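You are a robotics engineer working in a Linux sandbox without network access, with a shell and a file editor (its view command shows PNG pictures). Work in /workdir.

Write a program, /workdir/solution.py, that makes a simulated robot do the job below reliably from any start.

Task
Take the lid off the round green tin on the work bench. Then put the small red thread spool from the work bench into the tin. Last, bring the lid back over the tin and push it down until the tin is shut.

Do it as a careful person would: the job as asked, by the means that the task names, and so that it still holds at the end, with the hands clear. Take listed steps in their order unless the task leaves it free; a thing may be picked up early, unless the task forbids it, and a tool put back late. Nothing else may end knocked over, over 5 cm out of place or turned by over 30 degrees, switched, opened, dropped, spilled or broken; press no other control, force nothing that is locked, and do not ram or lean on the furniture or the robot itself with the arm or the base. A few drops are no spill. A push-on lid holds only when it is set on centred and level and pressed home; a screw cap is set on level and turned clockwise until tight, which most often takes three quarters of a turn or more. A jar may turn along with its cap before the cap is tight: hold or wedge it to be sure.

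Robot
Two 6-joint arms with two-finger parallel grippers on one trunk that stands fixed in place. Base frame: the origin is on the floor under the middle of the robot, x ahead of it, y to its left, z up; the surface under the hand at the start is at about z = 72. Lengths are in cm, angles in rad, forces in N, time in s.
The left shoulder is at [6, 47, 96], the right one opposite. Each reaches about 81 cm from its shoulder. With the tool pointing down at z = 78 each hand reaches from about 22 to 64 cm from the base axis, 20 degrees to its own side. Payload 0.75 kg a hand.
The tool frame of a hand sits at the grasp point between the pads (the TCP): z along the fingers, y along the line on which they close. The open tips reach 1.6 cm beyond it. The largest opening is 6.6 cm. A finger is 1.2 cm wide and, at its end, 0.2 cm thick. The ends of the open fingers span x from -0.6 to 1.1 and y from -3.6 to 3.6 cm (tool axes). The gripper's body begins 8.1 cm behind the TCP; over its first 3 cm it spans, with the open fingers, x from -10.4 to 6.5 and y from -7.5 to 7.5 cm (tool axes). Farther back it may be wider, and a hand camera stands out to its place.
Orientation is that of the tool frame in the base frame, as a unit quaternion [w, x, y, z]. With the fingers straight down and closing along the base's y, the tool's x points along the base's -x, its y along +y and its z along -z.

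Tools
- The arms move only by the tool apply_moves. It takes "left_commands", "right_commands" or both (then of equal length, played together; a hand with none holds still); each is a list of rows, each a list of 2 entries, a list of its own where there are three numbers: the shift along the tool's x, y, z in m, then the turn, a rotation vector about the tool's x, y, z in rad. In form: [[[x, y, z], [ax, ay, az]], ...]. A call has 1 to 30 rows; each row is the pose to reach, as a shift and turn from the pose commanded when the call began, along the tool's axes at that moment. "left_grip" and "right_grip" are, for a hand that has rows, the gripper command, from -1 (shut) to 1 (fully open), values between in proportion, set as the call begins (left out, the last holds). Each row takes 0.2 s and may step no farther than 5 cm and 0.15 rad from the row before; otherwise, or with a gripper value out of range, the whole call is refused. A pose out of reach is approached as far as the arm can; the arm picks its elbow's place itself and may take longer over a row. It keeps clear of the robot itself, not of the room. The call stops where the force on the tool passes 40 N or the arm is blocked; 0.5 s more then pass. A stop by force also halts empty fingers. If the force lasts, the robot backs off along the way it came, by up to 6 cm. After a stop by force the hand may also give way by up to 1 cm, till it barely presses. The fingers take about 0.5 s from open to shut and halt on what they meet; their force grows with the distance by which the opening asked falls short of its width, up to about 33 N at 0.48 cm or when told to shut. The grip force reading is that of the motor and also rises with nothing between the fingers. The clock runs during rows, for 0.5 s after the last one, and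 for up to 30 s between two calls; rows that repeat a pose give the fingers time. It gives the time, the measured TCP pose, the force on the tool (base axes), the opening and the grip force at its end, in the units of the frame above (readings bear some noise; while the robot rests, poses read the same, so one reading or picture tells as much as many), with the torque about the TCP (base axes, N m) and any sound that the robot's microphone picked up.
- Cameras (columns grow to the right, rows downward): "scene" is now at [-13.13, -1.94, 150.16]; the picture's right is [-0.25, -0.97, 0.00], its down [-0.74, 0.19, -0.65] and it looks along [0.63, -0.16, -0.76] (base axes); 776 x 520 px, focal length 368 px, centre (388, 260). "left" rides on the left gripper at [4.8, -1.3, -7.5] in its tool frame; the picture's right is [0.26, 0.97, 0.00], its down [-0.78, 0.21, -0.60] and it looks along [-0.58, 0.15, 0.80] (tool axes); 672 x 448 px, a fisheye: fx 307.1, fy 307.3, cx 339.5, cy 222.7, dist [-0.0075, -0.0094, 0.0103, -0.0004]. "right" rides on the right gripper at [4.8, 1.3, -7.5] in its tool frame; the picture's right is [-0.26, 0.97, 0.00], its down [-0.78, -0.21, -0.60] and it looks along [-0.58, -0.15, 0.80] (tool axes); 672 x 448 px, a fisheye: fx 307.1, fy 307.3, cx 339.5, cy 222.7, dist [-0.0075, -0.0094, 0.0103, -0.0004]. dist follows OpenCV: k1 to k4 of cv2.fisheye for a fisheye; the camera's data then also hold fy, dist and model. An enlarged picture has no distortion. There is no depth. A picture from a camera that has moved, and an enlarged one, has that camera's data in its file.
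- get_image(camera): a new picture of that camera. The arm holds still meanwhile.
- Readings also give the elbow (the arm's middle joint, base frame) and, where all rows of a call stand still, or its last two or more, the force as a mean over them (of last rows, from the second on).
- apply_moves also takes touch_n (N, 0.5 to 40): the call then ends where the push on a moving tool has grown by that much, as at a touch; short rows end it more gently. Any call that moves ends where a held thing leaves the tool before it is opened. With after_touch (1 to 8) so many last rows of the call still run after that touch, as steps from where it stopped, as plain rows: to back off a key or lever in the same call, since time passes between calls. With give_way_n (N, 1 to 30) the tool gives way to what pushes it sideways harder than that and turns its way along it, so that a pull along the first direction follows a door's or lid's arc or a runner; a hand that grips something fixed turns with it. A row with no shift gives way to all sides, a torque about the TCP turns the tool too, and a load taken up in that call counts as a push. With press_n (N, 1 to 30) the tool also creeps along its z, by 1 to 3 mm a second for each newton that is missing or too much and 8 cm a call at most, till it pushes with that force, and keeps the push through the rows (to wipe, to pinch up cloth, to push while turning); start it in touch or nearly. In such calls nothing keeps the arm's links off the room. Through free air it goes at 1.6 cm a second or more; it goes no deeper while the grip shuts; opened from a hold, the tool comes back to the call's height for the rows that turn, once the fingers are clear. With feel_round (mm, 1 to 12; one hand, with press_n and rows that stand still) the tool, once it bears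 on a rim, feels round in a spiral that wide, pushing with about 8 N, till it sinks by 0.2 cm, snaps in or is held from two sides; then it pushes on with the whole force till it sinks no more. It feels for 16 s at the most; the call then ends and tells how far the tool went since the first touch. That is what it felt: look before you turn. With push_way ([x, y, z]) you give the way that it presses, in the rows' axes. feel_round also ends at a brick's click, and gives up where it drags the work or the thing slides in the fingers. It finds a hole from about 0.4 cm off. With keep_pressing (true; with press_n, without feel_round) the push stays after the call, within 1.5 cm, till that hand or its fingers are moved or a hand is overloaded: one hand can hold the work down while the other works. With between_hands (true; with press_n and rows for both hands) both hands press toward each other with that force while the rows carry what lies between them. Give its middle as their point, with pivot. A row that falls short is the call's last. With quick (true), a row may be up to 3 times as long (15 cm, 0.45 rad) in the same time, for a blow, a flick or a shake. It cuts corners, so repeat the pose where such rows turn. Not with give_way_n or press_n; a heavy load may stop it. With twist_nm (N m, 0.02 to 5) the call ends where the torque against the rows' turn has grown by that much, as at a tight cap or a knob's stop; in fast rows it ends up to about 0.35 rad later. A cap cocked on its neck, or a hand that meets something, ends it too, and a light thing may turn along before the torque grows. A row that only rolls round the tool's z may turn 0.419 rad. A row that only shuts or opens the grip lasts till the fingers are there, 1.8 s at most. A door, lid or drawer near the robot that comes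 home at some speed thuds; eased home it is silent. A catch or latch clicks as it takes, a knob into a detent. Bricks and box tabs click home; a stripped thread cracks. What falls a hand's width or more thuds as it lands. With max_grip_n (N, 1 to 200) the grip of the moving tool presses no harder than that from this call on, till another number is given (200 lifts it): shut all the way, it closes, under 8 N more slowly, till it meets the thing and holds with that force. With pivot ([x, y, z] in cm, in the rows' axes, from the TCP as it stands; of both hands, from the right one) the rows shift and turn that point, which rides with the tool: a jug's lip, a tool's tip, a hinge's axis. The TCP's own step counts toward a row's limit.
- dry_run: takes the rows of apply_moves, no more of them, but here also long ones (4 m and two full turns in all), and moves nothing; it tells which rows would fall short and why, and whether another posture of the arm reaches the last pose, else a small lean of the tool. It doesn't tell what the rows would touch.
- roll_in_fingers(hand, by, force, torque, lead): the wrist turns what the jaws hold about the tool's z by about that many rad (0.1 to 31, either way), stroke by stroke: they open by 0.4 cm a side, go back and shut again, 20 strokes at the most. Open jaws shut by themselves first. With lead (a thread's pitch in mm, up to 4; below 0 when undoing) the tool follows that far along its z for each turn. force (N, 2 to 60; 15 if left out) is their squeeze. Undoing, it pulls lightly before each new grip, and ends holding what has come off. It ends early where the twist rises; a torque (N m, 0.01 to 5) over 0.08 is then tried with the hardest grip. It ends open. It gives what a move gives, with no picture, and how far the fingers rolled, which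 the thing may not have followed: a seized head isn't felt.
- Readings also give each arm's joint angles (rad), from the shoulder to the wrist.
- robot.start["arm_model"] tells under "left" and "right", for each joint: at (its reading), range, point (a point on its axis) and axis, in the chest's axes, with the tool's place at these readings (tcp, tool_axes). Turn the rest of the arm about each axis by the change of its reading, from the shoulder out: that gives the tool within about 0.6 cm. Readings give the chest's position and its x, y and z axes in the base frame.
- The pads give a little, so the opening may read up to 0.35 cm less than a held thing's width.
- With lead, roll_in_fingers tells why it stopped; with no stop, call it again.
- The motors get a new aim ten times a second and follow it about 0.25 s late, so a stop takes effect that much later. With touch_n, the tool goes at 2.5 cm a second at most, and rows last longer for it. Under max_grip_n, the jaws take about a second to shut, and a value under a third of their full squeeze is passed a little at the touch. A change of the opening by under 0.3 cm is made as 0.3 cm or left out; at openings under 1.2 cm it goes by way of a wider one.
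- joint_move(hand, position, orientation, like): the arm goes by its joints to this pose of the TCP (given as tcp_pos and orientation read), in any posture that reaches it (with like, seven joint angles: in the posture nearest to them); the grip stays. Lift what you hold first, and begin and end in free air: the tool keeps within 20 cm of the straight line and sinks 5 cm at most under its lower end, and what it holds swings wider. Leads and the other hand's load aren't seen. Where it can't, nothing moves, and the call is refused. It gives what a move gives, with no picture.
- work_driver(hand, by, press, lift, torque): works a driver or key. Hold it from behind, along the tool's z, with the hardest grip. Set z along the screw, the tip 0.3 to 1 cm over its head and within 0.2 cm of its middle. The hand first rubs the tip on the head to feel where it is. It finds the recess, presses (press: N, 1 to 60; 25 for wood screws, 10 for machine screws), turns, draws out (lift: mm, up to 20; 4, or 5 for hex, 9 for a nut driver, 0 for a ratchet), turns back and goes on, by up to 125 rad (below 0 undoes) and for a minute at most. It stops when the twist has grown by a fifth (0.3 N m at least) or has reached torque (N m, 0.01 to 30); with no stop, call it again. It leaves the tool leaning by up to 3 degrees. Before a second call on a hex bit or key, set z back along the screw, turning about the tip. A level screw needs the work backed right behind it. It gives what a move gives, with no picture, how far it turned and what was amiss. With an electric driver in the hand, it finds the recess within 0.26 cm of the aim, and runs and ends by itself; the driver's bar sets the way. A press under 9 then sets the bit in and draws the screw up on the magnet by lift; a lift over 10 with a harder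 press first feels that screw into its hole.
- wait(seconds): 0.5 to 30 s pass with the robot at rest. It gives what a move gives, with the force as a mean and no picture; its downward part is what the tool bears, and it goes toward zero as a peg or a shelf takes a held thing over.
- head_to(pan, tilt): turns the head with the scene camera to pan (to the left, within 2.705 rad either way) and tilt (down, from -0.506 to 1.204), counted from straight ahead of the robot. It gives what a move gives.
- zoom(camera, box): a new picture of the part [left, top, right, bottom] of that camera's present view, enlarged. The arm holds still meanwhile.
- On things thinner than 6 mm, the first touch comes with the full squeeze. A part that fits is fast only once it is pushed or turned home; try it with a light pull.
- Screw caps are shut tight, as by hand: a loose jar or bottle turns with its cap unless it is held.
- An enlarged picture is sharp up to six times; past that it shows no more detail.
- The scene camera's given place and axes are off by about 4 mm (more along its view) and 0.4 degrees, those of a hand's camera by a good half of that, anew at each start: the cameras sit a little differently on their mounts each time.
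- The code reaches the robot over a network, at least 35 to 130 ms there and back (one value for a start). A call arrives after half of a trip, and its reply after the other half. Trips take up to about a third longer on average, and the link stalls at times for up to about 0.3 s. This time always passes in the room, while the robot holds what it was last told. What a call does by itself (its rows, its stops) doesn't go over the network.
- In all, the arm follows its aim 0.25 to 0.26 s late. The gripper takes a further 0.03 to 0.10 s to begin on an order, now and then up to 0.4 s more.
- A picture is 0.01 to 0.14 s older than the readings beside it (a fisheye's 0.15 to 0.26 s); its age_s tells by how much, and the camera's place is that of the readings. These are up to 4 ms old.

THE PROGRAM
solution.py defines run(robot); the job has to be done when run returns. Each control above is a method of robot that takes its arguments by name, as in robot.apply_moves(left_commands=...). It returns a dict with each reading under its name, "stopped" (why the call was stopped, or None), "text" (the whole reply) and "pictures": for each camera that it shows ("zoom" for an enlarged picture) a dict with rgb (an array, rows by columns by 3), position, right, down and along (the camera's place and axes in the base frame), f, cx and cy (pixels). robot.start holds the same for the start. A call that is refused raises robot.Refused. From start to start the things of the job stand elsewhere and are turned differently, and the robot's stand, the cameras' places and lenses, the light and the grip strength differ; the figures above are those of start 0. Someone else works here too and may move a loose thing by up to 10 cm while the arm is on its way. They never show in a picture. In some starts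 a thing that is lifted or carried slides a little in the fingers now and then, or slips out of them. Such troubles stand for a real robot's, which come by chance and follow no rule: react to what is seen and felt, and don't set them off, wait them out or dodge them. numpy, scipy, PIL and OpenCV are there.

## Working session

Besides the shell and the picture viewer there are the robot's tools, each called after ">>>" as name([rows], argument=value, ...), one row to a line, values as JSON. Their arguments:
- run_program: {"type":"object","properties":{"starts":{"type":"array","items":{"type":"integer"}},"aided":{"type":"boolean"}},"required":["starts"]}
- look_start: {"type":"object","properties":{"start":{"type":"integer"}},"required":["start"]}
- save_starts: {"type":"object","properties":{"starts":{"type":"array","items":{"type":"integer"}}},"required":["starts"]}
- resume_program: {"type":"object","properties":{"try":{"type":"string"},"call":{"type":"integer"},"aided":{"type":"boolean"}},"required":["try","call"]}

Start 0 reads:
t: 0.0
left_tcp_pos: [30.65, 17.8, 106.9]
left_orientation: [-0.003, 0.0, 1.0, 0.005]
left_contact_force: [0.1, 0.6, 0.3]
left_torque: [0.03, 0.1, -0.03]
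left_opening: 6.6
left_gripper_force: 0.1
left_joint angles: [0.869, 0.086, 0.0, 1.435, 0.0, 1.634, 0.869]
left_elbow: [11.52, 40.51, 125.4]
right_tcp_pos: [34.75, -6.74, 103.82]
right_orientation: [-0.005, -0.002, 1.0, -0.006]
right_contact_force: [-0.1, -0.6, -0.6]
right_torque: [0.04, -0.03, 0.02]
right_opening: 6.6
right_gripper_force: 0.0
right_joint angles: [0.949, 0.525, 0.0, 0.885, 0.002, 1.749, 0.946]
right_elbow: [17.7, -30.6, 119.01]
chest position: [-0.01, 0.01, 96.01]
chest axes: [[1.0, 0.0, 0.0], [0.0, 1.0, 0.0], [0.0, 0.0, 1.0]]
head pan, tilt: [-0.251, 0.867]
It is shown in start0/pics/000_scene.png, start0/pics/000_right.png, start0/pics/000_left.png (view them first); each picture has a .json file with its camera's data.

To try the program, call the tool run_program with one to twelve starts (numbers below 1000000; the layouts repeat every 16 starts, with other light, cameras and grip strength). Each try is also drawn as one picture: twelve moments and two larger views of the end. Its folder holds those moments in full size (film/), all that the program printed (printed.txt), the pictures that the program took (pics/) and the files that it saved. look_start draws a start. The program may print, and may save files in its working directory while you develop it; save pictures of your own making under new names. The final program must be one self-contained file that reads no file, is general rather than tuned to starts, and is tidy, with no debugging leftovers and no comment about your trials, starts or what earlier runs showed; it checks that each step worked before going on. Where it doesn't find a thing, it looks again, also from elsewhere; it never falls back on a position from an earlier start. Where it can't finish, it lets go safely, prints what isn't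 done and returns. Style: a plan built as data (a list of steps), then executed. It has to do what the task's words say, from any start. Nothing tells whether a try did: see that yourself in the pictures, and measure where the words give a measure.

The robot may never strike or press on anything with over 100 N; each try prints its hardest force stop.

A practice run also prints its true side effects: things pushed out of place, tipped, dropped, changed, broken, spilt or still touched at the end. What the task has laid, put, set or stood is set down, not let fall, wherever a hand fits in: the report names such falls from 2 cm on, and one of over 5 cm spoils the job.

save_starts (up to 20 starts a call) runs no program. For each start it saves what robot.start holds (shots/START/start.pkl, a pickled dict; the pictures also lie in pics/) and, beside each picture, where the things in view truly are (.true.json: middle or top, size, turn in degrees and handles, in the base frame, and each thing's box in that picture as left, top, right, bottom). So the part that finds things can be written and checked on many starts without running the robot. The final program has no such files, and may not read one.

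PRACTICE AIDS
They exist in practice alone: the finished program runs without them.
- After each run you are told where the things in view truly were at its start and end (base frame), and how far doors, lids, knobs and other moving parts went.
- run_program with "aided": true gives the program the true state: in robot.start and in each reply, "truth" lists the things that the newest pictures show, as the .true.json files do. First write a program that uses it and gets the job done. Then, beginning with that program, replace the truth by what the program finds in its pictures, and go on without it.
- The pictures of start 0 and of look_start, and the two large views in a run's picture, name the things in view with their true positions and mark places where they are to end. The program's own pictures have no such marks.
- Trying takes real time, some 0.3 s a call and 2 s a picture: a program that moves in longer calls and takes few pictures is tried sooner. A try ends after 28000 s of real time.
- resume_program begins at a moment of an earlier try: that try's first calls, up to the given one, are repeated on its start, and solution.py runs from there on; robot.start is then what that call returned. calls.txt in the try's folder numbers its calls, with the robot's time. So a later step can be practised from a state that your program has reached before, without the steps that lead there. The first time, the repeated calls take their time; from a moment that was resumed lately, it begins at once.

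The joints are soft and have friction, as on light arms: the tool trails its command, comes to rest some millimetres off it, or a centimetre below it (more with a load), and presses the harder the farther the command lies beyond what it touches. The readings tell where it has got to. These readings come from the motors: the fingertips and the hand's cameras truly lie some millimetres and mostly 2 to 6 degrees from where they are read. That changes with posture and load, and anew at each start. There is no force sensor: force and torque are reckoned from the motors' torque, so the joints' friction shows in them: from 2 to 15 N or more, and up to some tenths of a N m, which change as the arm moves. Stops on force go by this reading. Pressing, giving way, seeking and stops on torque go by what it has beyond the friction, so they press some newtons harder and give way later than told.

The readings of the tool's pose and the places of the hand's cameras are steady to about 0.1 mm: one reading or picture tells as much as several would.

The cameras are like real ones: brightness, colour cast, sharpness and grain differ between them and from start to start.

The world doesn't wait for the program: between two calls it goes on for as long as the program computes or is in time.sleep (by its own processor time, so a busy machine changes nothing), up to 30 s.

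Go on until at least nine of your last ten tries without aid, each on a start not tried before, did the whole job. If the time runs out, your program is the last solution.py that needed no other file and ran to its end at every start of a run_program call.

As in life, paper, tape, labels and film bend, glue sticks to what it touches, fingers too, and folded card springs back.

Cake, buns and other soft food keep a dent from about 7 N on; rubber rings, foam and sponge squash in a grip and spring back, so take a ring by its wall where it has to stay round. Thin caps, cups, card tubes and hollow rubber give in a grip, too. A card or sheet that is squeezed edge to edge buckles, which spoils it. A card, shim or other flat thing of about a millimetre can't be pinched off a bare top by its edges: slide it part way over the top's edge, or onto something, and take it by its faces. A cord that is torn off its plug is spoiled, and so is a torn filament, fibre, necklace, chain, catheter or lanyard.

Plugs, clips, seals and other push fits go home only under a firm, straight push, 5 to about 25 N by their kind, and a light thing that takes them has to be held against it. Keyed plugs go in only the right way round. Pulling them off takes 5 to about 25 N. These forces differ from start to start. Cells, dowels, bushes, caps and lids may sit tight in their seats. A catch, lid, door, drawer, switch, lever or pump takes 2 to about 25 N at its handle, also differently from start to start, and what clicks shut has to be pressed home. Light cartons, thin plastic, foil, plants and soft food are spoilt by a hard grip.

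```bash
cd /workdir; ls -laR . | head -50; cat start0/pics/*.json; nproc; free -g; python3 -c "import numpy, scipy, cv2, PIL; print(numpy.__version__, scipy.__version__, cv2.__version__, PIL.__version__)"; python3 --version
```

```text
.:
total 16
drwxr-xr-x  4 agent agent 4096 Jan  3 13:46 .
drwxr-xr-x 22 root  root  4096 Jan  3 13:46 ..
drwxr-xr-x  2 agent agent 4096 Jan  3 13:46 pics
drwxr-xr-x  3 agent agent 4096 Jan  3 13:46 start0

./pics:
total 8
drwxr-xr-x 2 agent agent 4096 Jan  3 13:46 .
drwxr-xr-x 4 agent agent 4096 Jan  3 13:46 ..

./start0:
total 12
drwxr-xr-x 3 agent agent 4096 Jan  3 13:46 .
drwxr-xr-x 4 agent agent 4096 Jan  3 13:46 ..
drwxr-xr-x 2 agent agent 4096 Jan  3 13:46 pics

./start0/pics:
total 1324
drwxr-xr-x 2 agent agent   4096 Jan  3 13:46 .
drwxr-xr-x 3 agent agent   4096 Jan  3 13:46 ..
-rw-r--r-- 1 agent agent    274 Jan  1  1970 000_left.json
-rw-r--r-- 1 agent agent 448293 Jan  1  1970 000_left.png
-rw-r--r-- 1 agent agent    275 Jan  1  1970 000_right.json
-rw-r--r-- 1 agent agent 345882 Jan  1  1970 000_right.png
-rw-r--r-- 1 agent agent    198 Jan  1  1970 000_scene.json
-rw-r--r-- 1 agent agent 533633 Jan  1  1970 000_scene.png
{"position": [25.85, 16.42, 114.44], "right": [-0.2554, 0.9667, 0.0115], "down": [0.7794, 0.1988, 0.5942], "along": [0.5721, 0.1607, -0.8043], "f": 307.1, "cx": 339.5, "cy": 222.7, "fy": 307.3, "dist": [-0.0075, -0.0094, 0.0103, -0.0004], "model": "fisheye", "age_s": 0.189}{"position": [30.23, -5.34, 111.44], "right": [0.2525, 0.9675, -0.0137], "down": [0.7817, -0.1956, 0.5922], "along": [0.5703, -0.1603, -0.8057], "f": 307.1, "cx": 339.5, "cy": 222.7, "fy": 307.3, "dist": [-0.0075, -0.0094, 0.0103, -0.0004], "model": "fisheye", "age_s": 0.23}{"position": [-13.13, -1.94, 150.16], "right": [-0.2481, -0.9687,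 0.0], "down": [-0.7389, 0.1892, -0.6467], "along": [0.6265, -0.1604, -0.7627], "f": 368.2, "cx": 388.0, "cy": 260.0, "age_s": 0.016}2
               total        used        free      shared  buff/cache   available
Mem:               3           0           3           0           0           3
Swap:              0           0           0
2.3.5 1.16.1 4.12.0 12.3.0
Python 3.13.15
```

View /workdir/start0/pics/000_scene.png

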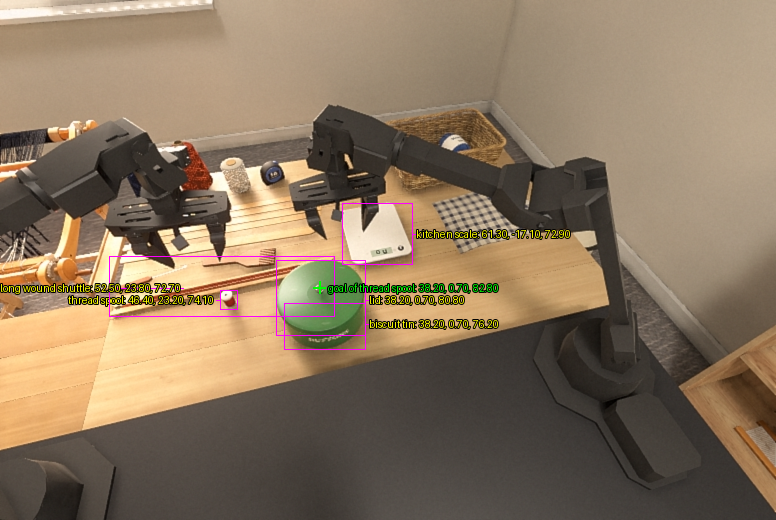

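View /workdir/start0/pics/000_right.png

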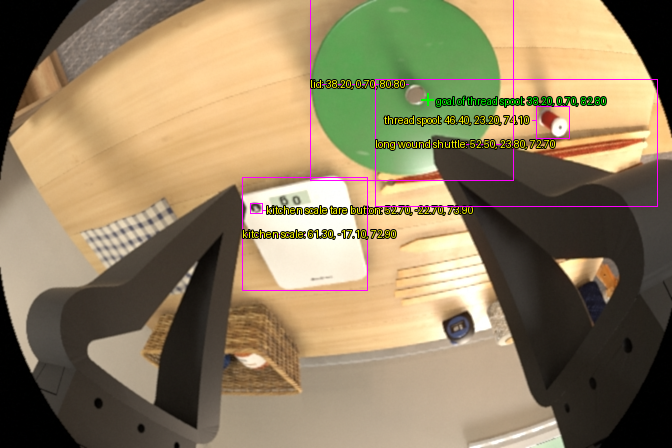

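View /workdir/start0/pics/000_left.png

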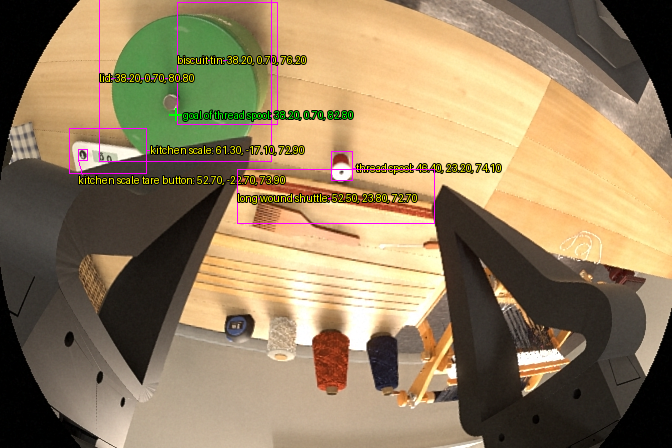

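>>> save_starts(starts=[0,1,2,3,4,5,6,7,8,9,10,11,12,13,14,15])

```text
shots/0: start.pkl, pics/000_scene.true.json, pics/000_right.true.json, pics/000_left.true.json
shots/1: start.pkl, pics/000_scene.true.json, pics/000_right.true.json, pics/000_left.true.json
shots/2: start.pkl, pics/000_scene.true.json, pics/000_right.true.json, pics/000_left.true.json
shots/3: start.pkl, pics/000_scene.true.json, pics/000_right.true.json, pics/000_left.true.json
shots/4: start.pkl, pics/000_scene.true.json, pics/000_right.true.json, pics/000_left.true.json
shots/5: start.pkl, pics/000_scene.true.json, pics/000_right.true.json, pics/000_left.true.json
shots/6: start.pkl, pics/000_scene.true.json, pics/000_right.true.json, pics/000_left.true.json
shots/7: start.pkl, pics/000_scene.true.json, pics/000_right.true.json, pics/000_left.true.json
shots/8: start.pkl, pics/000_scene.true.json, pics/000_right.true.json, pics/000_left.true.json
shots/9: start.pkl, pics/000_scene.true.json, pics/000_right.true.json, pics/000_left.true.json
shots/10: start.pkl, pics/000_scene.true.json, pics/000_right.true.json, pics/000_left.true.json
shots/11: start.pkl, pics/000_scene.true.json, pics/000_right.true.json, pics/000_left.true.json
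shots/12: start.pkl, pics/000_scene.true.json, pics/000_right.true.json, pics/000_left.true.json
shots/13: start.pkl, pics/000_scene.true.json, pics/000_right.true.json, pics/000_left.true.json
shots/14: start.pkl, pics/000_scene.true.json, pics/000_right.true.json, pics/000_left.true.json
shots/15: start.pkl, pics/000_scene.true.json, pics/000_right.true.json, pics/000_left.true.json
```

```bash
cd /workdir; ls -R shots/0; cat shots/0/pics/000_scene.true.json; echo; python3 -c "
import pickle
d=pickle.load(open('shots/0/start.pkl','rb'))
for k,v in d.items():
    if k=='pictures':
        for c,p in v.items():
            print(c,{a:(b.shape if a=='rgb' else b) for a,b in p.items()})
    else: print(k,':',v)
"
```

```text
shots/0:
pics
start.pkl

shots/0/pics:
000_left.json
000_left.png
000_left.true.json
000_right.json
000_right.png
000_right.true.json
000_scene.json
000_scene.png
000_scene.true.json
{"time_s": 0.0, "things": [{"name": "biscuit tin", "centre": [38.2, 0.7, 76.2], "size": [19.6, 19.6, 8.5], "yaw": -90.0, "tilt": 0, "foot_top_z": [72.0, 80.5], "box": [284, 303, 365, 349]}, {"name": "thread spool", "centre": [46.4, 23.2, 74.1], "size": [2.8, 2.8, 4.3], "yaw": 87.0, "tilt": 0, "foot_top_z": [72.0, 76.3], "box": [220, 290, 237, 309]}, {"name": "lid", "centre": [38.2, 0.7, 80.8], "size": [20.2, 20.2, 3.4], "yaw": -90.0, "tilt": 0, "foot_top_z": [79.1, 82.5], "handles": [[38.2, 0.7, 82.0]], "box": [276, 260, 365, 335]}, {"name": "kitchen scale tare button", "centre": [52.7, -22.7, 73.9], "handles": [[52.7, -22.7, 74.1]], "moves": "slides", "axis": [0.0, 0.0, -1.0], "now": -0.0, "shut_open": [0.0, 0.2]}, {"name": "long wound shuttle", "centre": [52.5, 23.8, 72.7], "size": [56.0, 3.8, 1.5], "yaw": -88.0, "tilt": 0, "foot_top_z": [72.0, 73.5], "box": [109, 256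, 334, 316]}, {"name": "kitchen scale", "centre": [61.3, -17.1, 72.9], "size": [17.0, 22.0, 1.8], "yaw": -90.0, "tilt": 0, "foot_top_z": [72.0, 73.8], "box": [342, 203, 412, 264]}]}
stopped : None
text : t: 0.0
left_tcp_pos: [30.65, 17.8, 106.9]
left_orientation: [-0.003, 0.0, 1.0, 0.005]
left_contact_force: [0.1, 0.6, 0.3]
left_torque: [0.03, 0.1, -0.03]
left_opening: 6.6
left_gripper_force: 0.1
left_joint angles: [0.869, 0.086, 0.0, 1.435, 0.0, 1.634, 0.869]
left_elbow: [11.52, 40.51, 125.4]
right_tcp_pos: [34.75, -6.74, 103.82]
right_orientation: [-0.005, -0.002, 1.0, -0.006]
right_contact_force: [-0.1, -0.6, -0.6]
right_torque: [0.04, -0.03, 0.02]
right_opening: 6.6
right_gripper_force: 0.0
right_joint angles: [0.949, 0.525, 0.0, 0.885, 0.002, 1.749, 0.946]
right_elbow: [17.7, -30.6, 119.01]
chest position: [-0.01, 0.01, 96.01]
chest axes: [[1.0, 0.0, 0.0], [0.0, 1.0, 0.0], [0.0, 0.0, 1.0]]
head pan, tilt: [-0.251, 0.867]
t : 0.0
left_tcp_pos : [30.65, 17.8, 106.9]
left_orientation : [-0.003, 0.0, 1.0, 0.005]
left_contact_force : [0.1, 0.6, 0.3]
left_torque : [0.03, 0.1, -0.03]
left_opening : 6.6
left_gripper_force : 0.1
left_joint angles : [0.869, 0.086, 0.0, 1.435, 0.0, 1.634, 0.869]
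left_elbow : [11.52, 40.51, 125.4]
right_tcp_pos : [34.75, -6.74, 103.82]
right_orientation : [-0.005, -0.002, 1.0, -0.006]
right_contact_force : [-0.1, -0.6, -0.6]
right_torque : [0.04, -0.03, 0.02]
right_opening : 6.6
right_gripper_force : 0.0
right_joint angles : [0.949, 0.525, 0.0, 0.885, 0.002, 1.749, 0.946]
right_elbow : [17.7, -30.6, 119.01]
chest position : [-0.01, 0.01, 96.01]
chest axes : [[1.0, 0.0, 0.0], [0.0, 1.0, 0.0], [0.0, 0.0, 1.0]]
head pan, tilt : [-0.251, 0.867]
scene {'position': array([-13.13,  -1.94, 150.16]), 'right': array([-0.2481, -0.9687,  0.    ]), 'down': array([-0.7389,  0.1892, -0.6467]), 'along': array([ 0.6265, -0.1604, -0.7627]), 'f': 368.2, 'cx': 388.0, 'cy': 260.0, 'age_s': 0.016, 'rgb': (520, 776, 3)}
right {'position': array([ 30.23,  -5.34, 111.44]), 'right': array([ 0.2525,  0.9675, -0.0137]), 'down': array([ 0.7817, -0.1956,  0.5922]), 'along': array([ 0.5703, -0.1603, -0.8057]), 'f': 307.1, 'cx': 339.5, 'cy': 222.7, 'fy': 307.3, 'dist': array([-0.0075, -0.0094,  0.0103, -0.0004]), 'model': 'fisheye', 'age_s': 0.23, 'rgb': (448, 672, 3)}
left {'position': array([ 25.85,  16.42, 114.44]), 'right': array([-0.2554,  0.9667,  0.0115]), 'down': array([0.7794, 0.1988, 0.5942]), 'along': array([ 0.5721,  0.1607, -0.8043]), 'f': 307.1, 'cx': 339.5, 'cy': 222.7, 'fy': 307.3, 'dist': array([-0.0075, -0.0094,  0.0103, -0.0004]), 'model': 'fisheye', 'age_s': 0.189, 'rgb': (448, 672, 3)}
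arm_model : {'left': {'at': [0.8697, 0.08639, 0.0, 1.43449, -0.00017, 1.63345, 0.8683], 'range': [[-3.05433, 3.05433], [-1.81514, 1.22173], [0.0, 0.0], [0.03491, 3.10669], [-3.05433, 3.05433], [-1.8326, 2.19911], [-3.05433, 3.05433]], 'point': [[6.0, 47.0, -4.81], [6.0, 47.0, 0.0], [6.0, 47.0, 0.0], [11.5, 40.49, 29.37], [24.38, 25.23, 30.37], [30.83, 17.6, 30.87], [30.74, 17.7, 20.4]], 'axis': [[0.0, 0.0, -1.0], [0.7641, 0.6451, 0.0], [0.0, 0.0, 0.0], [0.7641, 0.6451, 0.0], [-0.6443, 0.7631, -0.0499], [0.7641, 0.6451, 0.0002], [0.008, -0.0098, 0.9999]], 'slides': [False, False, False, False, False, False, False], 'tcp': [30.67, 17.79, 10.9], 'tool_axes': [[-1.0, 0.0004, 0.0072], [0.0005, 1.0, 0.0098], [-0.0072, 0.0098, -0.9999]]}, 'right': {'at': [0.95033, 0.52447, 0.0, 0.88523, 0.00175, 1.7483, 0.94597], 'range': [[-3.05433, 3.05433], [-1.81514, 1.22173], [0.0, 0.0], [0.03491, 3.10669], [-3.05433, 3.05433], [-1.8326, 2.19911], [-3.05433, 3.05433]], 'point': [[6.0, -47.0, -4.8], [6.0, -47.0, 0.0], [6.0, -47.0, 0.0], [17.73, -30.58, 22.99], [29.21, -14.52, 26.19], [34.95, -6.49, 27.8], [34.84, -6.62, 17.32]], 'axis': [[0.0, 0.0, 1.0], [-0.8136, 0.5815, 0.0], [0.0, 0.0, 0.0], [-0.8136, 0.5815, 0.0], [0.574, 0.803, 0.1603], [-0.8137, 0.5812, 0.0018], [-0.011, -0.0124, -0.9999]], 'slides': [False, False, False, False, False, False, False], 'tcp': [34.74, -6.74, 7.82], 'tool_axes': [[-0.9999, -0.0037, 0.0103], [-0.0039, 0.9999, -0.0123], [-0.0102, -0.0124, -0.9999]]}}
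```

```bash
cd /workdir; cat > summ.py <<'E'
import json,pickle,sys,glob,os
from PIL import Image
ids=[int(a) for a in sys.argv[1:]]
for s in ids:
    d=pickle.load(open(f'shots/{s}/start.pkl','rb'))
    th={}
    for c in ('scene','left','right'):
        for t in json.load(open(f'shots/{s}/pics/000_{c}.true.json'))['things']:
            th.setdefault(t['name'],t)
    print('---',s,'L',d['left_tcp_pos'],'R',d['right_tcp_pos'],'head',d['head pan, tilt'],'chest',d['chest position'], 'cam',d['pictures']['scene']['position'],d['pictures']['scene']['f'])
    for n,t in th.items():
        print('   ',n,t['centre'],t.get('size'),t.get('yaw'),t.get('foot_top_z'),t.get('handles'))
E
python3 summ.py $(seq 0 15)
python3 -c "
from PIL import Image
for k in range(4):
    im=Image.new('RGB',(776*2,520*2))
    for i in range(4):
        im.paste(Image.open(f'shots/{4*k+i}/pics/000_scene.png'),(776*(i%2),520*(i//2)))
    im.save(f'/tmp/m{k}.png')
"
```

```text
--- 0 L [30.65, 17.8, 106.9] R [34.75, -6.74, 103.82] head [-0.251, 0.867] chest [-0.01, 0.01, 96.01] cam [-13.13  -1.94 150.16] 368.2
    biscuit tin [38.2, 0.7, 76.2] [19.6, 19.6, 8.5] -90.0 [72.0, 80.5] None
    thread spool [46.4, 23.2, 74.1] [2.8, 2.8, 4.3] 87.0 [72.0, 76.3] None
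    lid [38.2, 0.7, 80.8] [20.2, 20.2, 3.4] -90.0 [79.1, 82.5] [[38.2, 0.7, 82.0]]
    kitchen scale tare button [52.7, -22.7, 73.9] None None None [[52.7, -22.7, 74.1]]
    long wound shuttle [52.5, 23.8, 72.7] [56.0, 3.8, 1.5] -88.0 [72.0, 73.5] None
    kitchen scale [61.3, -17.1, 72.9] [17.0, 22.0, 1.8] -90.0 [72.0, 73.8] None
--- 1 L [28.49, 5.86, 107.35] R [29.86, -19.05, 109.41] head [0.276, 1.011] chest [0.0, -0.01, 96.0] cam [-14.     1.9  149.09] 354.0
    biscuit tin [46.4, -10.2, 76.2] [19.6, 19.6, 8.5] -83.0 [72.0, 80.5] None
    thread spool [46.2, 10.1, 74.1] [2.8, 2.8, 4.3] 159.0 [72.0, 76.3] None
    lid [46.4, -10.2, 80.8] [20.2, 20.2, 3.4] -83.0 [79.1, 82.5] [[46.4, -10.2, 82.0]]
--- 2 L [33.93, 10.19, 98.99] R [25.97, -13.03, 109.42] head [-0.321, 1.025] chest [0.02, -0.01, 95.98] cam [-14.18  -2.17 149.  ] 356.8
    biscuit tin [39.5, -7.6, 76.2] [19.6, 19.6, 8.5] -94.0 [72.0, 80.5] None
    thread spool [27.9, 10.6, 74.1] [2.8, 2.8, 4.3] -32.0 [72.0, 76.3] None
    lid [39.5, -7.6, 80.8] [20.2, 20.2, 3.4] -94.0 [79.1, 82.5] [[39.5, -7.6, 82.0]]
    long wound shuttle [55.5, 14.4, 72.7] [56.0, 3.8, 1.5] -92.0 [72.0, 73.5] None
    weaving comb [63.4, 11.1, 72.5] [19.4, 5.7, 1.0] -101.0 [72.0, 73.0] None
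--- 3 L [37.12, 19.35, 99.1] R [34.08, -9.26, 98.93] head [-0.141, 0.911] chest [0.01, -0.02, 96.0] cam [-13.21  -1.07 149.82] 353.5
    biscuit tin [43.5, -0.8, 76.2] [19.6, 19.6, 8.5] -84.0 [72.0, 80.5] None
    thread spool [45.8, 16.1, 74.1] [2.8, 2.8, 4.3] 55.0 [72.0, 76.3] None
    lid [43.5, -0.8, 80.8] [20.2, 20.2, 3.4] -84.0 [79.1, 82.5] [[43.5, -0.8, 82.0]]
    long wound shuttle [55.3, 23.6, 72.7] [56.0, 3.8, 1.5] -82.0 [72.0, 73.5] None
    weaving comb [63.7, 21.9, 72.5] [19.4, 5.7, 1.0] -91.0 [72.0, 73.0] None
    kitchen scale tare button [60.4, -22.6, 73.9] None None None [[60.4, -22.6, 74.1]]
    pick-up stick [70.7, 26.8, 72.2] [55.1, 3.2, 0.5] -86.0 [72.0, 72.5] None
    kitchen scale [68.3, -16.1, 72.9] [17.0, 22.0, 1.8] -84.0 [72.0, 73.8] None
    threading hook [60.5, 44.3, 72.4] [18.2, 1.8, 0.9] -72.0 [72.0, 72.9] None
--- 4 L [31.11, 17.07, 105.56] R [34.77, -6.64, 98.84] head [-0.136, 0.963] chest [0.01, -0.0, 95.99] cam [-13.5   -0.99 149.44] 369.9
    biscuit tin [40.8, -3.4, 76.2] [19.6, 19.6, 8.5] -85.0 [72.0, 80.5] None
    thread spool [38.0, 33.0, 74.1] [2.8, 2.8, 4.3] 18.0 [72.0, 76.3] None
    lid [40.8, -3.4, 80.8] [20.2, 20.2, 3.4] -85.0 [79.1, 82.5] [[40.8, -3.4, 82.0]]
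    kitchen scale tare button [57.1, -25.7, 73.9] None None None [[57.1, -25.7, 74.1]]
    long wound shuttle [53.4, 20.7, 72.7] [56.0, 3.8, 1.5] -84.0 [72.0, 73.5] None
    kitchen scale [65.2, -19.5, 72.9] [17.0, 22.0, 1.8] -85.0 [72.0, 73.8] None
    weaving comb [61.8, 18.7, 72.5] [19.4, 5.7, 1.0] -92.0 [72.0, 73.0] None
--- 5 L [30.86, 17.5, 107.2] R [33.44, -11.69, 105.19] head [-0.084, 1.084] chest [-0.0, 0.01, 96.01] cam [-14.23  -0.54 148.61] 359.6
    biscuit tin [40.8, -3.9, 76.2] [19.6, 19.6, 8.5] -87.0 [72.0, 80.5] None
    thread spool [46.3, 19.4, 74.1] [2.8, 2.8, 4.3] 44.0 [72.0, 76.3] None
    lid [40.8, -3.9, 80.8] [20.2, 20.2, 3.4] -87.0 [79.1, 82.5] [[40.8, -3.9, 82.0]]
    long wound shuttle [53.9, 19.9, 72.7] [56.0, 3.8, 1.5] -85.0 [72.0, 73.5] None
    kitchen scale tare button [56.5, -26.5, 73.9] None None None [[56.5, -26.5, 74.1]]
--- 6 L [27.84, 8.36, 107.63] R [38.06, -17.3, 99.04] head [-0.01, 0.913] chest [-0.0, 0.0, 96.01] cam [-1.3140e+01 -8.0000e-02  1.4982e+02] 351.6
    biscuit tin [39.5, -7.4, 76.2] [19.6, 19.6, 8.5] -87.0 [72.0, 80.5] None
    thread spool [35.7, 19.2, 74.1] [2.8, 2.8, 4.3] 26.0 [72.0, 76.3] None
    lid [39.5, -7.4, 80.8] [20.2, 20.2, 3.4] -87.0 [79.1, 82.5] [[39.5, -7.4, 82.0]]
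    kitchen scale tare button [55.0, -30.2, 73.9] None None None [[55.0, -30.2, 74.1]]
    kitchen scale [63.3, -24.3, 72.9] [17.0, 22.0, 1.8] -87.0 [72.0, 73.8] None
    long wound shuttle [52.9, 16.3, 72.7] [56.0, 3.8, 1.5] -86.0 [72.0, 73.5] None
--- 7 L [32.42, 14.39, 104.71] R [30.88, -17.34, 105.82] head [0.375, 0.897] chest [0.0, 0.0, 95.99] cam [-13.59   2.8  149.92] 290.3
    biscuit tin [46.4, -7.1, 76.2] [19.6, 19.6, 8.5] -91.0 [72.0, 80.5] None
    thread spool [36.6, 19.6, 74.1] [2.8, 2.8, 4.3] 5.0 [72.0, 76.3] None
    lid [46.4, -7.1, 80.8] [20.2, 20.2, 3.4] -91.0 [79.1, 82.5] [[46.4, -7.1, 82.0]]
    long wound shuttle [61.4, 15.6, 72.7] [56.0, 3.8, 1.5] -90.0 [72.0, 73.5] None
--- 8 L [34.28, 8.98, 99.03] R [36.2, -26.76, 101.75] head [0.223, 1.051] chest [-0.0, 0.01, 96.0] cam [-14.16   1.48 148.82] 307.1
    biscuit tin [41.9, -11.7, 76.2] [19.6, 19.6, 8.5] -92.0 [72.0, 80.5] None
    thread spool [34.6, 12.2, 74.1] [2.8, 2.8, 4.3] -22.0 [72.0, 76.3] None
    lid [41.9, -11.7, 80.8] [20.2, 20.2, 3.4] -92.0 [79.1, 82.5] [[41.9, -11.7, 82.0]]
    kitchen scale tare button [55.3, -35.8, 73.9] None None None [[55.3, -35.8, 74.1]]
    long wound shuttle [57.3, 10.7, 72.7] [56.0, 3.8, 1.5] -91.0 [72.0, 73.5] None
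    kitchen scale [64.1, -30.6, 72.9] [17.0, 22.0, 1.8] -92.0 [72.0, 73.8] None
    weaving comb [65.3, 7.6, 72.5] [19.4, 5.7, 1.0] -99.0 [72.0, 73.0] None
--- 9 L [31.12, 17.02, 107.54] R [32.84, -13.25, 105.5] head [0.143, 0.892] chest [0.0, -0.0, 96.01] cam [-13.1    1.1  149.98] 390.0
    biscuit tin [40.9, -0.8, 76.2] [19.6, 19.6, 8.5] -87.0 [72.0, 80.5] None
    thread spool [29.8, 16.5, 74.1] [2.8, 2.8, 4.3] 155.0 [72.0, 76.3] None
    lid [40.9, -0.8, 80.8] [20.2, 20.2, 3.4] -87.0 [79.1, 82.5] [[40.9, -0.8, 82.0]]
    kitchen scale tare button [56.4, -23.6, 73.9] None None None [[56.4, -23.6, 74.1]]
    long wound shuttle [54.3, 22.8, 72.7] [56.0, 3.8, 1.5] -86.0 [72.0, 73.5] None
--- 10 L [34.35, 8.62, 102.14] R [31.87, -15.64, 105.19] head [-0.096, 0.864] chest [0.02, 0.01, 95.99] cam [-12.9   -0.74 150.19] 324.6
    biscuit tin [45.5, -10.1, 76.2] [19.6, 19.6, 8.5] -89.0 [72.0, 80.5] None
    thread spool [35.8, 15.0, 74.1] [2.8, 2.8, 4.3] -117.0 [72.0, 76.3] None
    lid [45.5, -10.1, 80.8] [20.2, 20.2, 3.4] -89.0 [79.1, 82.5] [[45.5, -10.1, 82.0]]
    long wound shuttle [59.4, 13.2, 72.7] [56.0, 3.8, 1.5] -87.0 [72.0, 73.5] None
    weaving comb [67.6, 10.7, 72.5] [19.4, 5.7, 1.0] -96.0 [72.0, 73.0] None
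--- 11 L [36.8, 19.88, 104.04] R [32.04, -15.13, 101.61] head [0.394, 0.846] chest [0.01, -0.01, 96.0] cam [-13.39   3.05 150.33] 301.5
    biscuit tin [37.1, -1.8, 76.2] [19.6, 19.6, 8.5] -90.0 [72.0, 80.5] None
    thread spool [30.0, 12.1, 74.1] [2.8, 2.8, 4.3] 120.0 [72.0, 76.3] None
    lid [37.1, -1.8, 80.8] [20.2, 20.2, 3.4] -90.0 [79.1, 82.5] [[37.1, -1.8, 82.0]]
    long wound shuttle [51.4, 21.3, 72.7] [56.0, 3.8, 1.5] -88.0 [72.0, 73.5] None
    kitchen scale tare button [51.6, -25.2, 73.9] None None None [[51.6, -25.2, 74.1]]
    weaving comb [59.6, 18.6, 72.5] [19.4, 5.7, 1.0] -97.0 [72.0, 73.0] None
    kitchen scale [60.2, -19.7, 72.9] [17.0, 22.0, 1.8] -90.0 [72.0, 73.8] None
    pick-up stick [67.1, 22.8, 72.2] [55.1, 3.2, 0.5] -92.0 [72.0, 72.5] None
--- 12 L [30.9, 17.3, 108.21] R [33.44, -11.61, 105.19] head [0.201, 0.993] chest [-0.0, 0.0, 95.99] cam [-13.76   1.41 149.23] 367.4
    biscuit tin [41.6, -6.5, 76.2] [19.6, 19.6, 8.5] -94.0 [72.0, 80.5] None
    thread spool [44.8, 22.0, 74.1] [2.8, 2.8, 4.3] -17.0 [72.0, 76.3] None
    lid [41.6, -6.5, 80.8] [20.2, 20.2, 3.4] -94.0 [79.1, 82.5] [[41.6, -6.5, 82.0]]
    kitchen scale tare button [54.2, -31.1, 73.9] None None None [[54.2, -31.1, 74.1]]
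    long wound shuttle [57.8, 15.3, 72.7] [56.0, 3.8, 1.5] -93.0 [72.0, 73.5] None
--- 13 L [33.65, 11.01, 98.95] R [31.59, -16.07, 106.94] head [0.309, 0.857] chest [-0.0, 0.01, 96.01] cam [-13.22   2.4  150.24] 331.8
    biscuit tin [40.1, -6.5, 76.2] [19.6, 19.6, 8.5] -95.0 [72.0, 80.5] None
    thread spool [42.6, 9.5, 74.1] [2.8, 2.8, 4.3] -115.0 [72.0, 76.3] None
    lid [40.1, -6.5, 80.8] [20.2, 20.2, 3.4] -95.0 [79.1, 82.5] [[40.1, -6.5, 82.0]]
    long wound shuttle [56.4, 15.3, 72.7] [56.0, 3.8, 1.5] -93.0 [72.0, 73.5] None
    weaving comb [64.3, 11.9, 72.5] [19.4, 5.7, 1.0] -102.0 [72.0, 73.0] None
    kitchen scale tare button [52.5, -31.1, 73.9] None None None [[52.5, -31.1, 74.1]]
--- 14 L [27.77, 8.34, 105.2] R [33.2, -12.34, 99.09] head [0.124, 1.061] chest [0.01, 0.02, 96.0] cam [-14.11   0.82 148.76] 385.0
    biscuit tin [46.5, -7.9, 76.2] [19.6, 19.6, 8.5] -84.0 [72.0, 80.5] None
    thread spool [46.0, 16.6, 74.1] [2.8, 2.8, 4.3] 153.0 [72.0, 76.3] None
    lid [46.5, -7.9, 80.8] [20.2, 20.2, 3.4] -84.0 [79.1, 82.5] [[46.5, -7.9, 82.0]]
    kitchen scale tare button [63.4, -29.7, 73.9] None None None [[63.4, -29.7, 74.1]]
--- 15 L [32.95, 12.94, 99.09] R [32.21, -14.76, 104.1] head [0.417, 1.019] chest [-0.01, 0.01, 96.0] cam [-14.38   2.8  149.04] 302.8
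    biscuit tin [38.6, -4.3, 76.2] [19.6, 19.6, 8.5] -89.0 [72.0, 80.5] None
    thread spool [29.2, 20.4, 74.1] [2.8, 2.8, 4.3] 28.0 [72.0, 76.3] None
    lid [38.6, -4.3, 80.8] [20.2, 20.2, 3.4] -89.0 [79.1, 82.5] [[38.6, -4.3, 82.0]]
    long wound shuttle [52.5, 19.1, 72.7] [56.0, 3.8, 1.5] -87.0 [72.0, 73.5] None
    weaving comb [60.7, 16.6, 72.5] [19.4, 5.7, 1.0] -96.0 [72.0, 73.0] None
    kitchen scale tare button [53.6, -27.4, 73.9] None None None [[53.6, -27.4, 74.1]]
    kitchen scale [62.0, -21.7, 72.9] [17.0, 22.0, 1.8] -89.0 [72.0, 73.8] None
```

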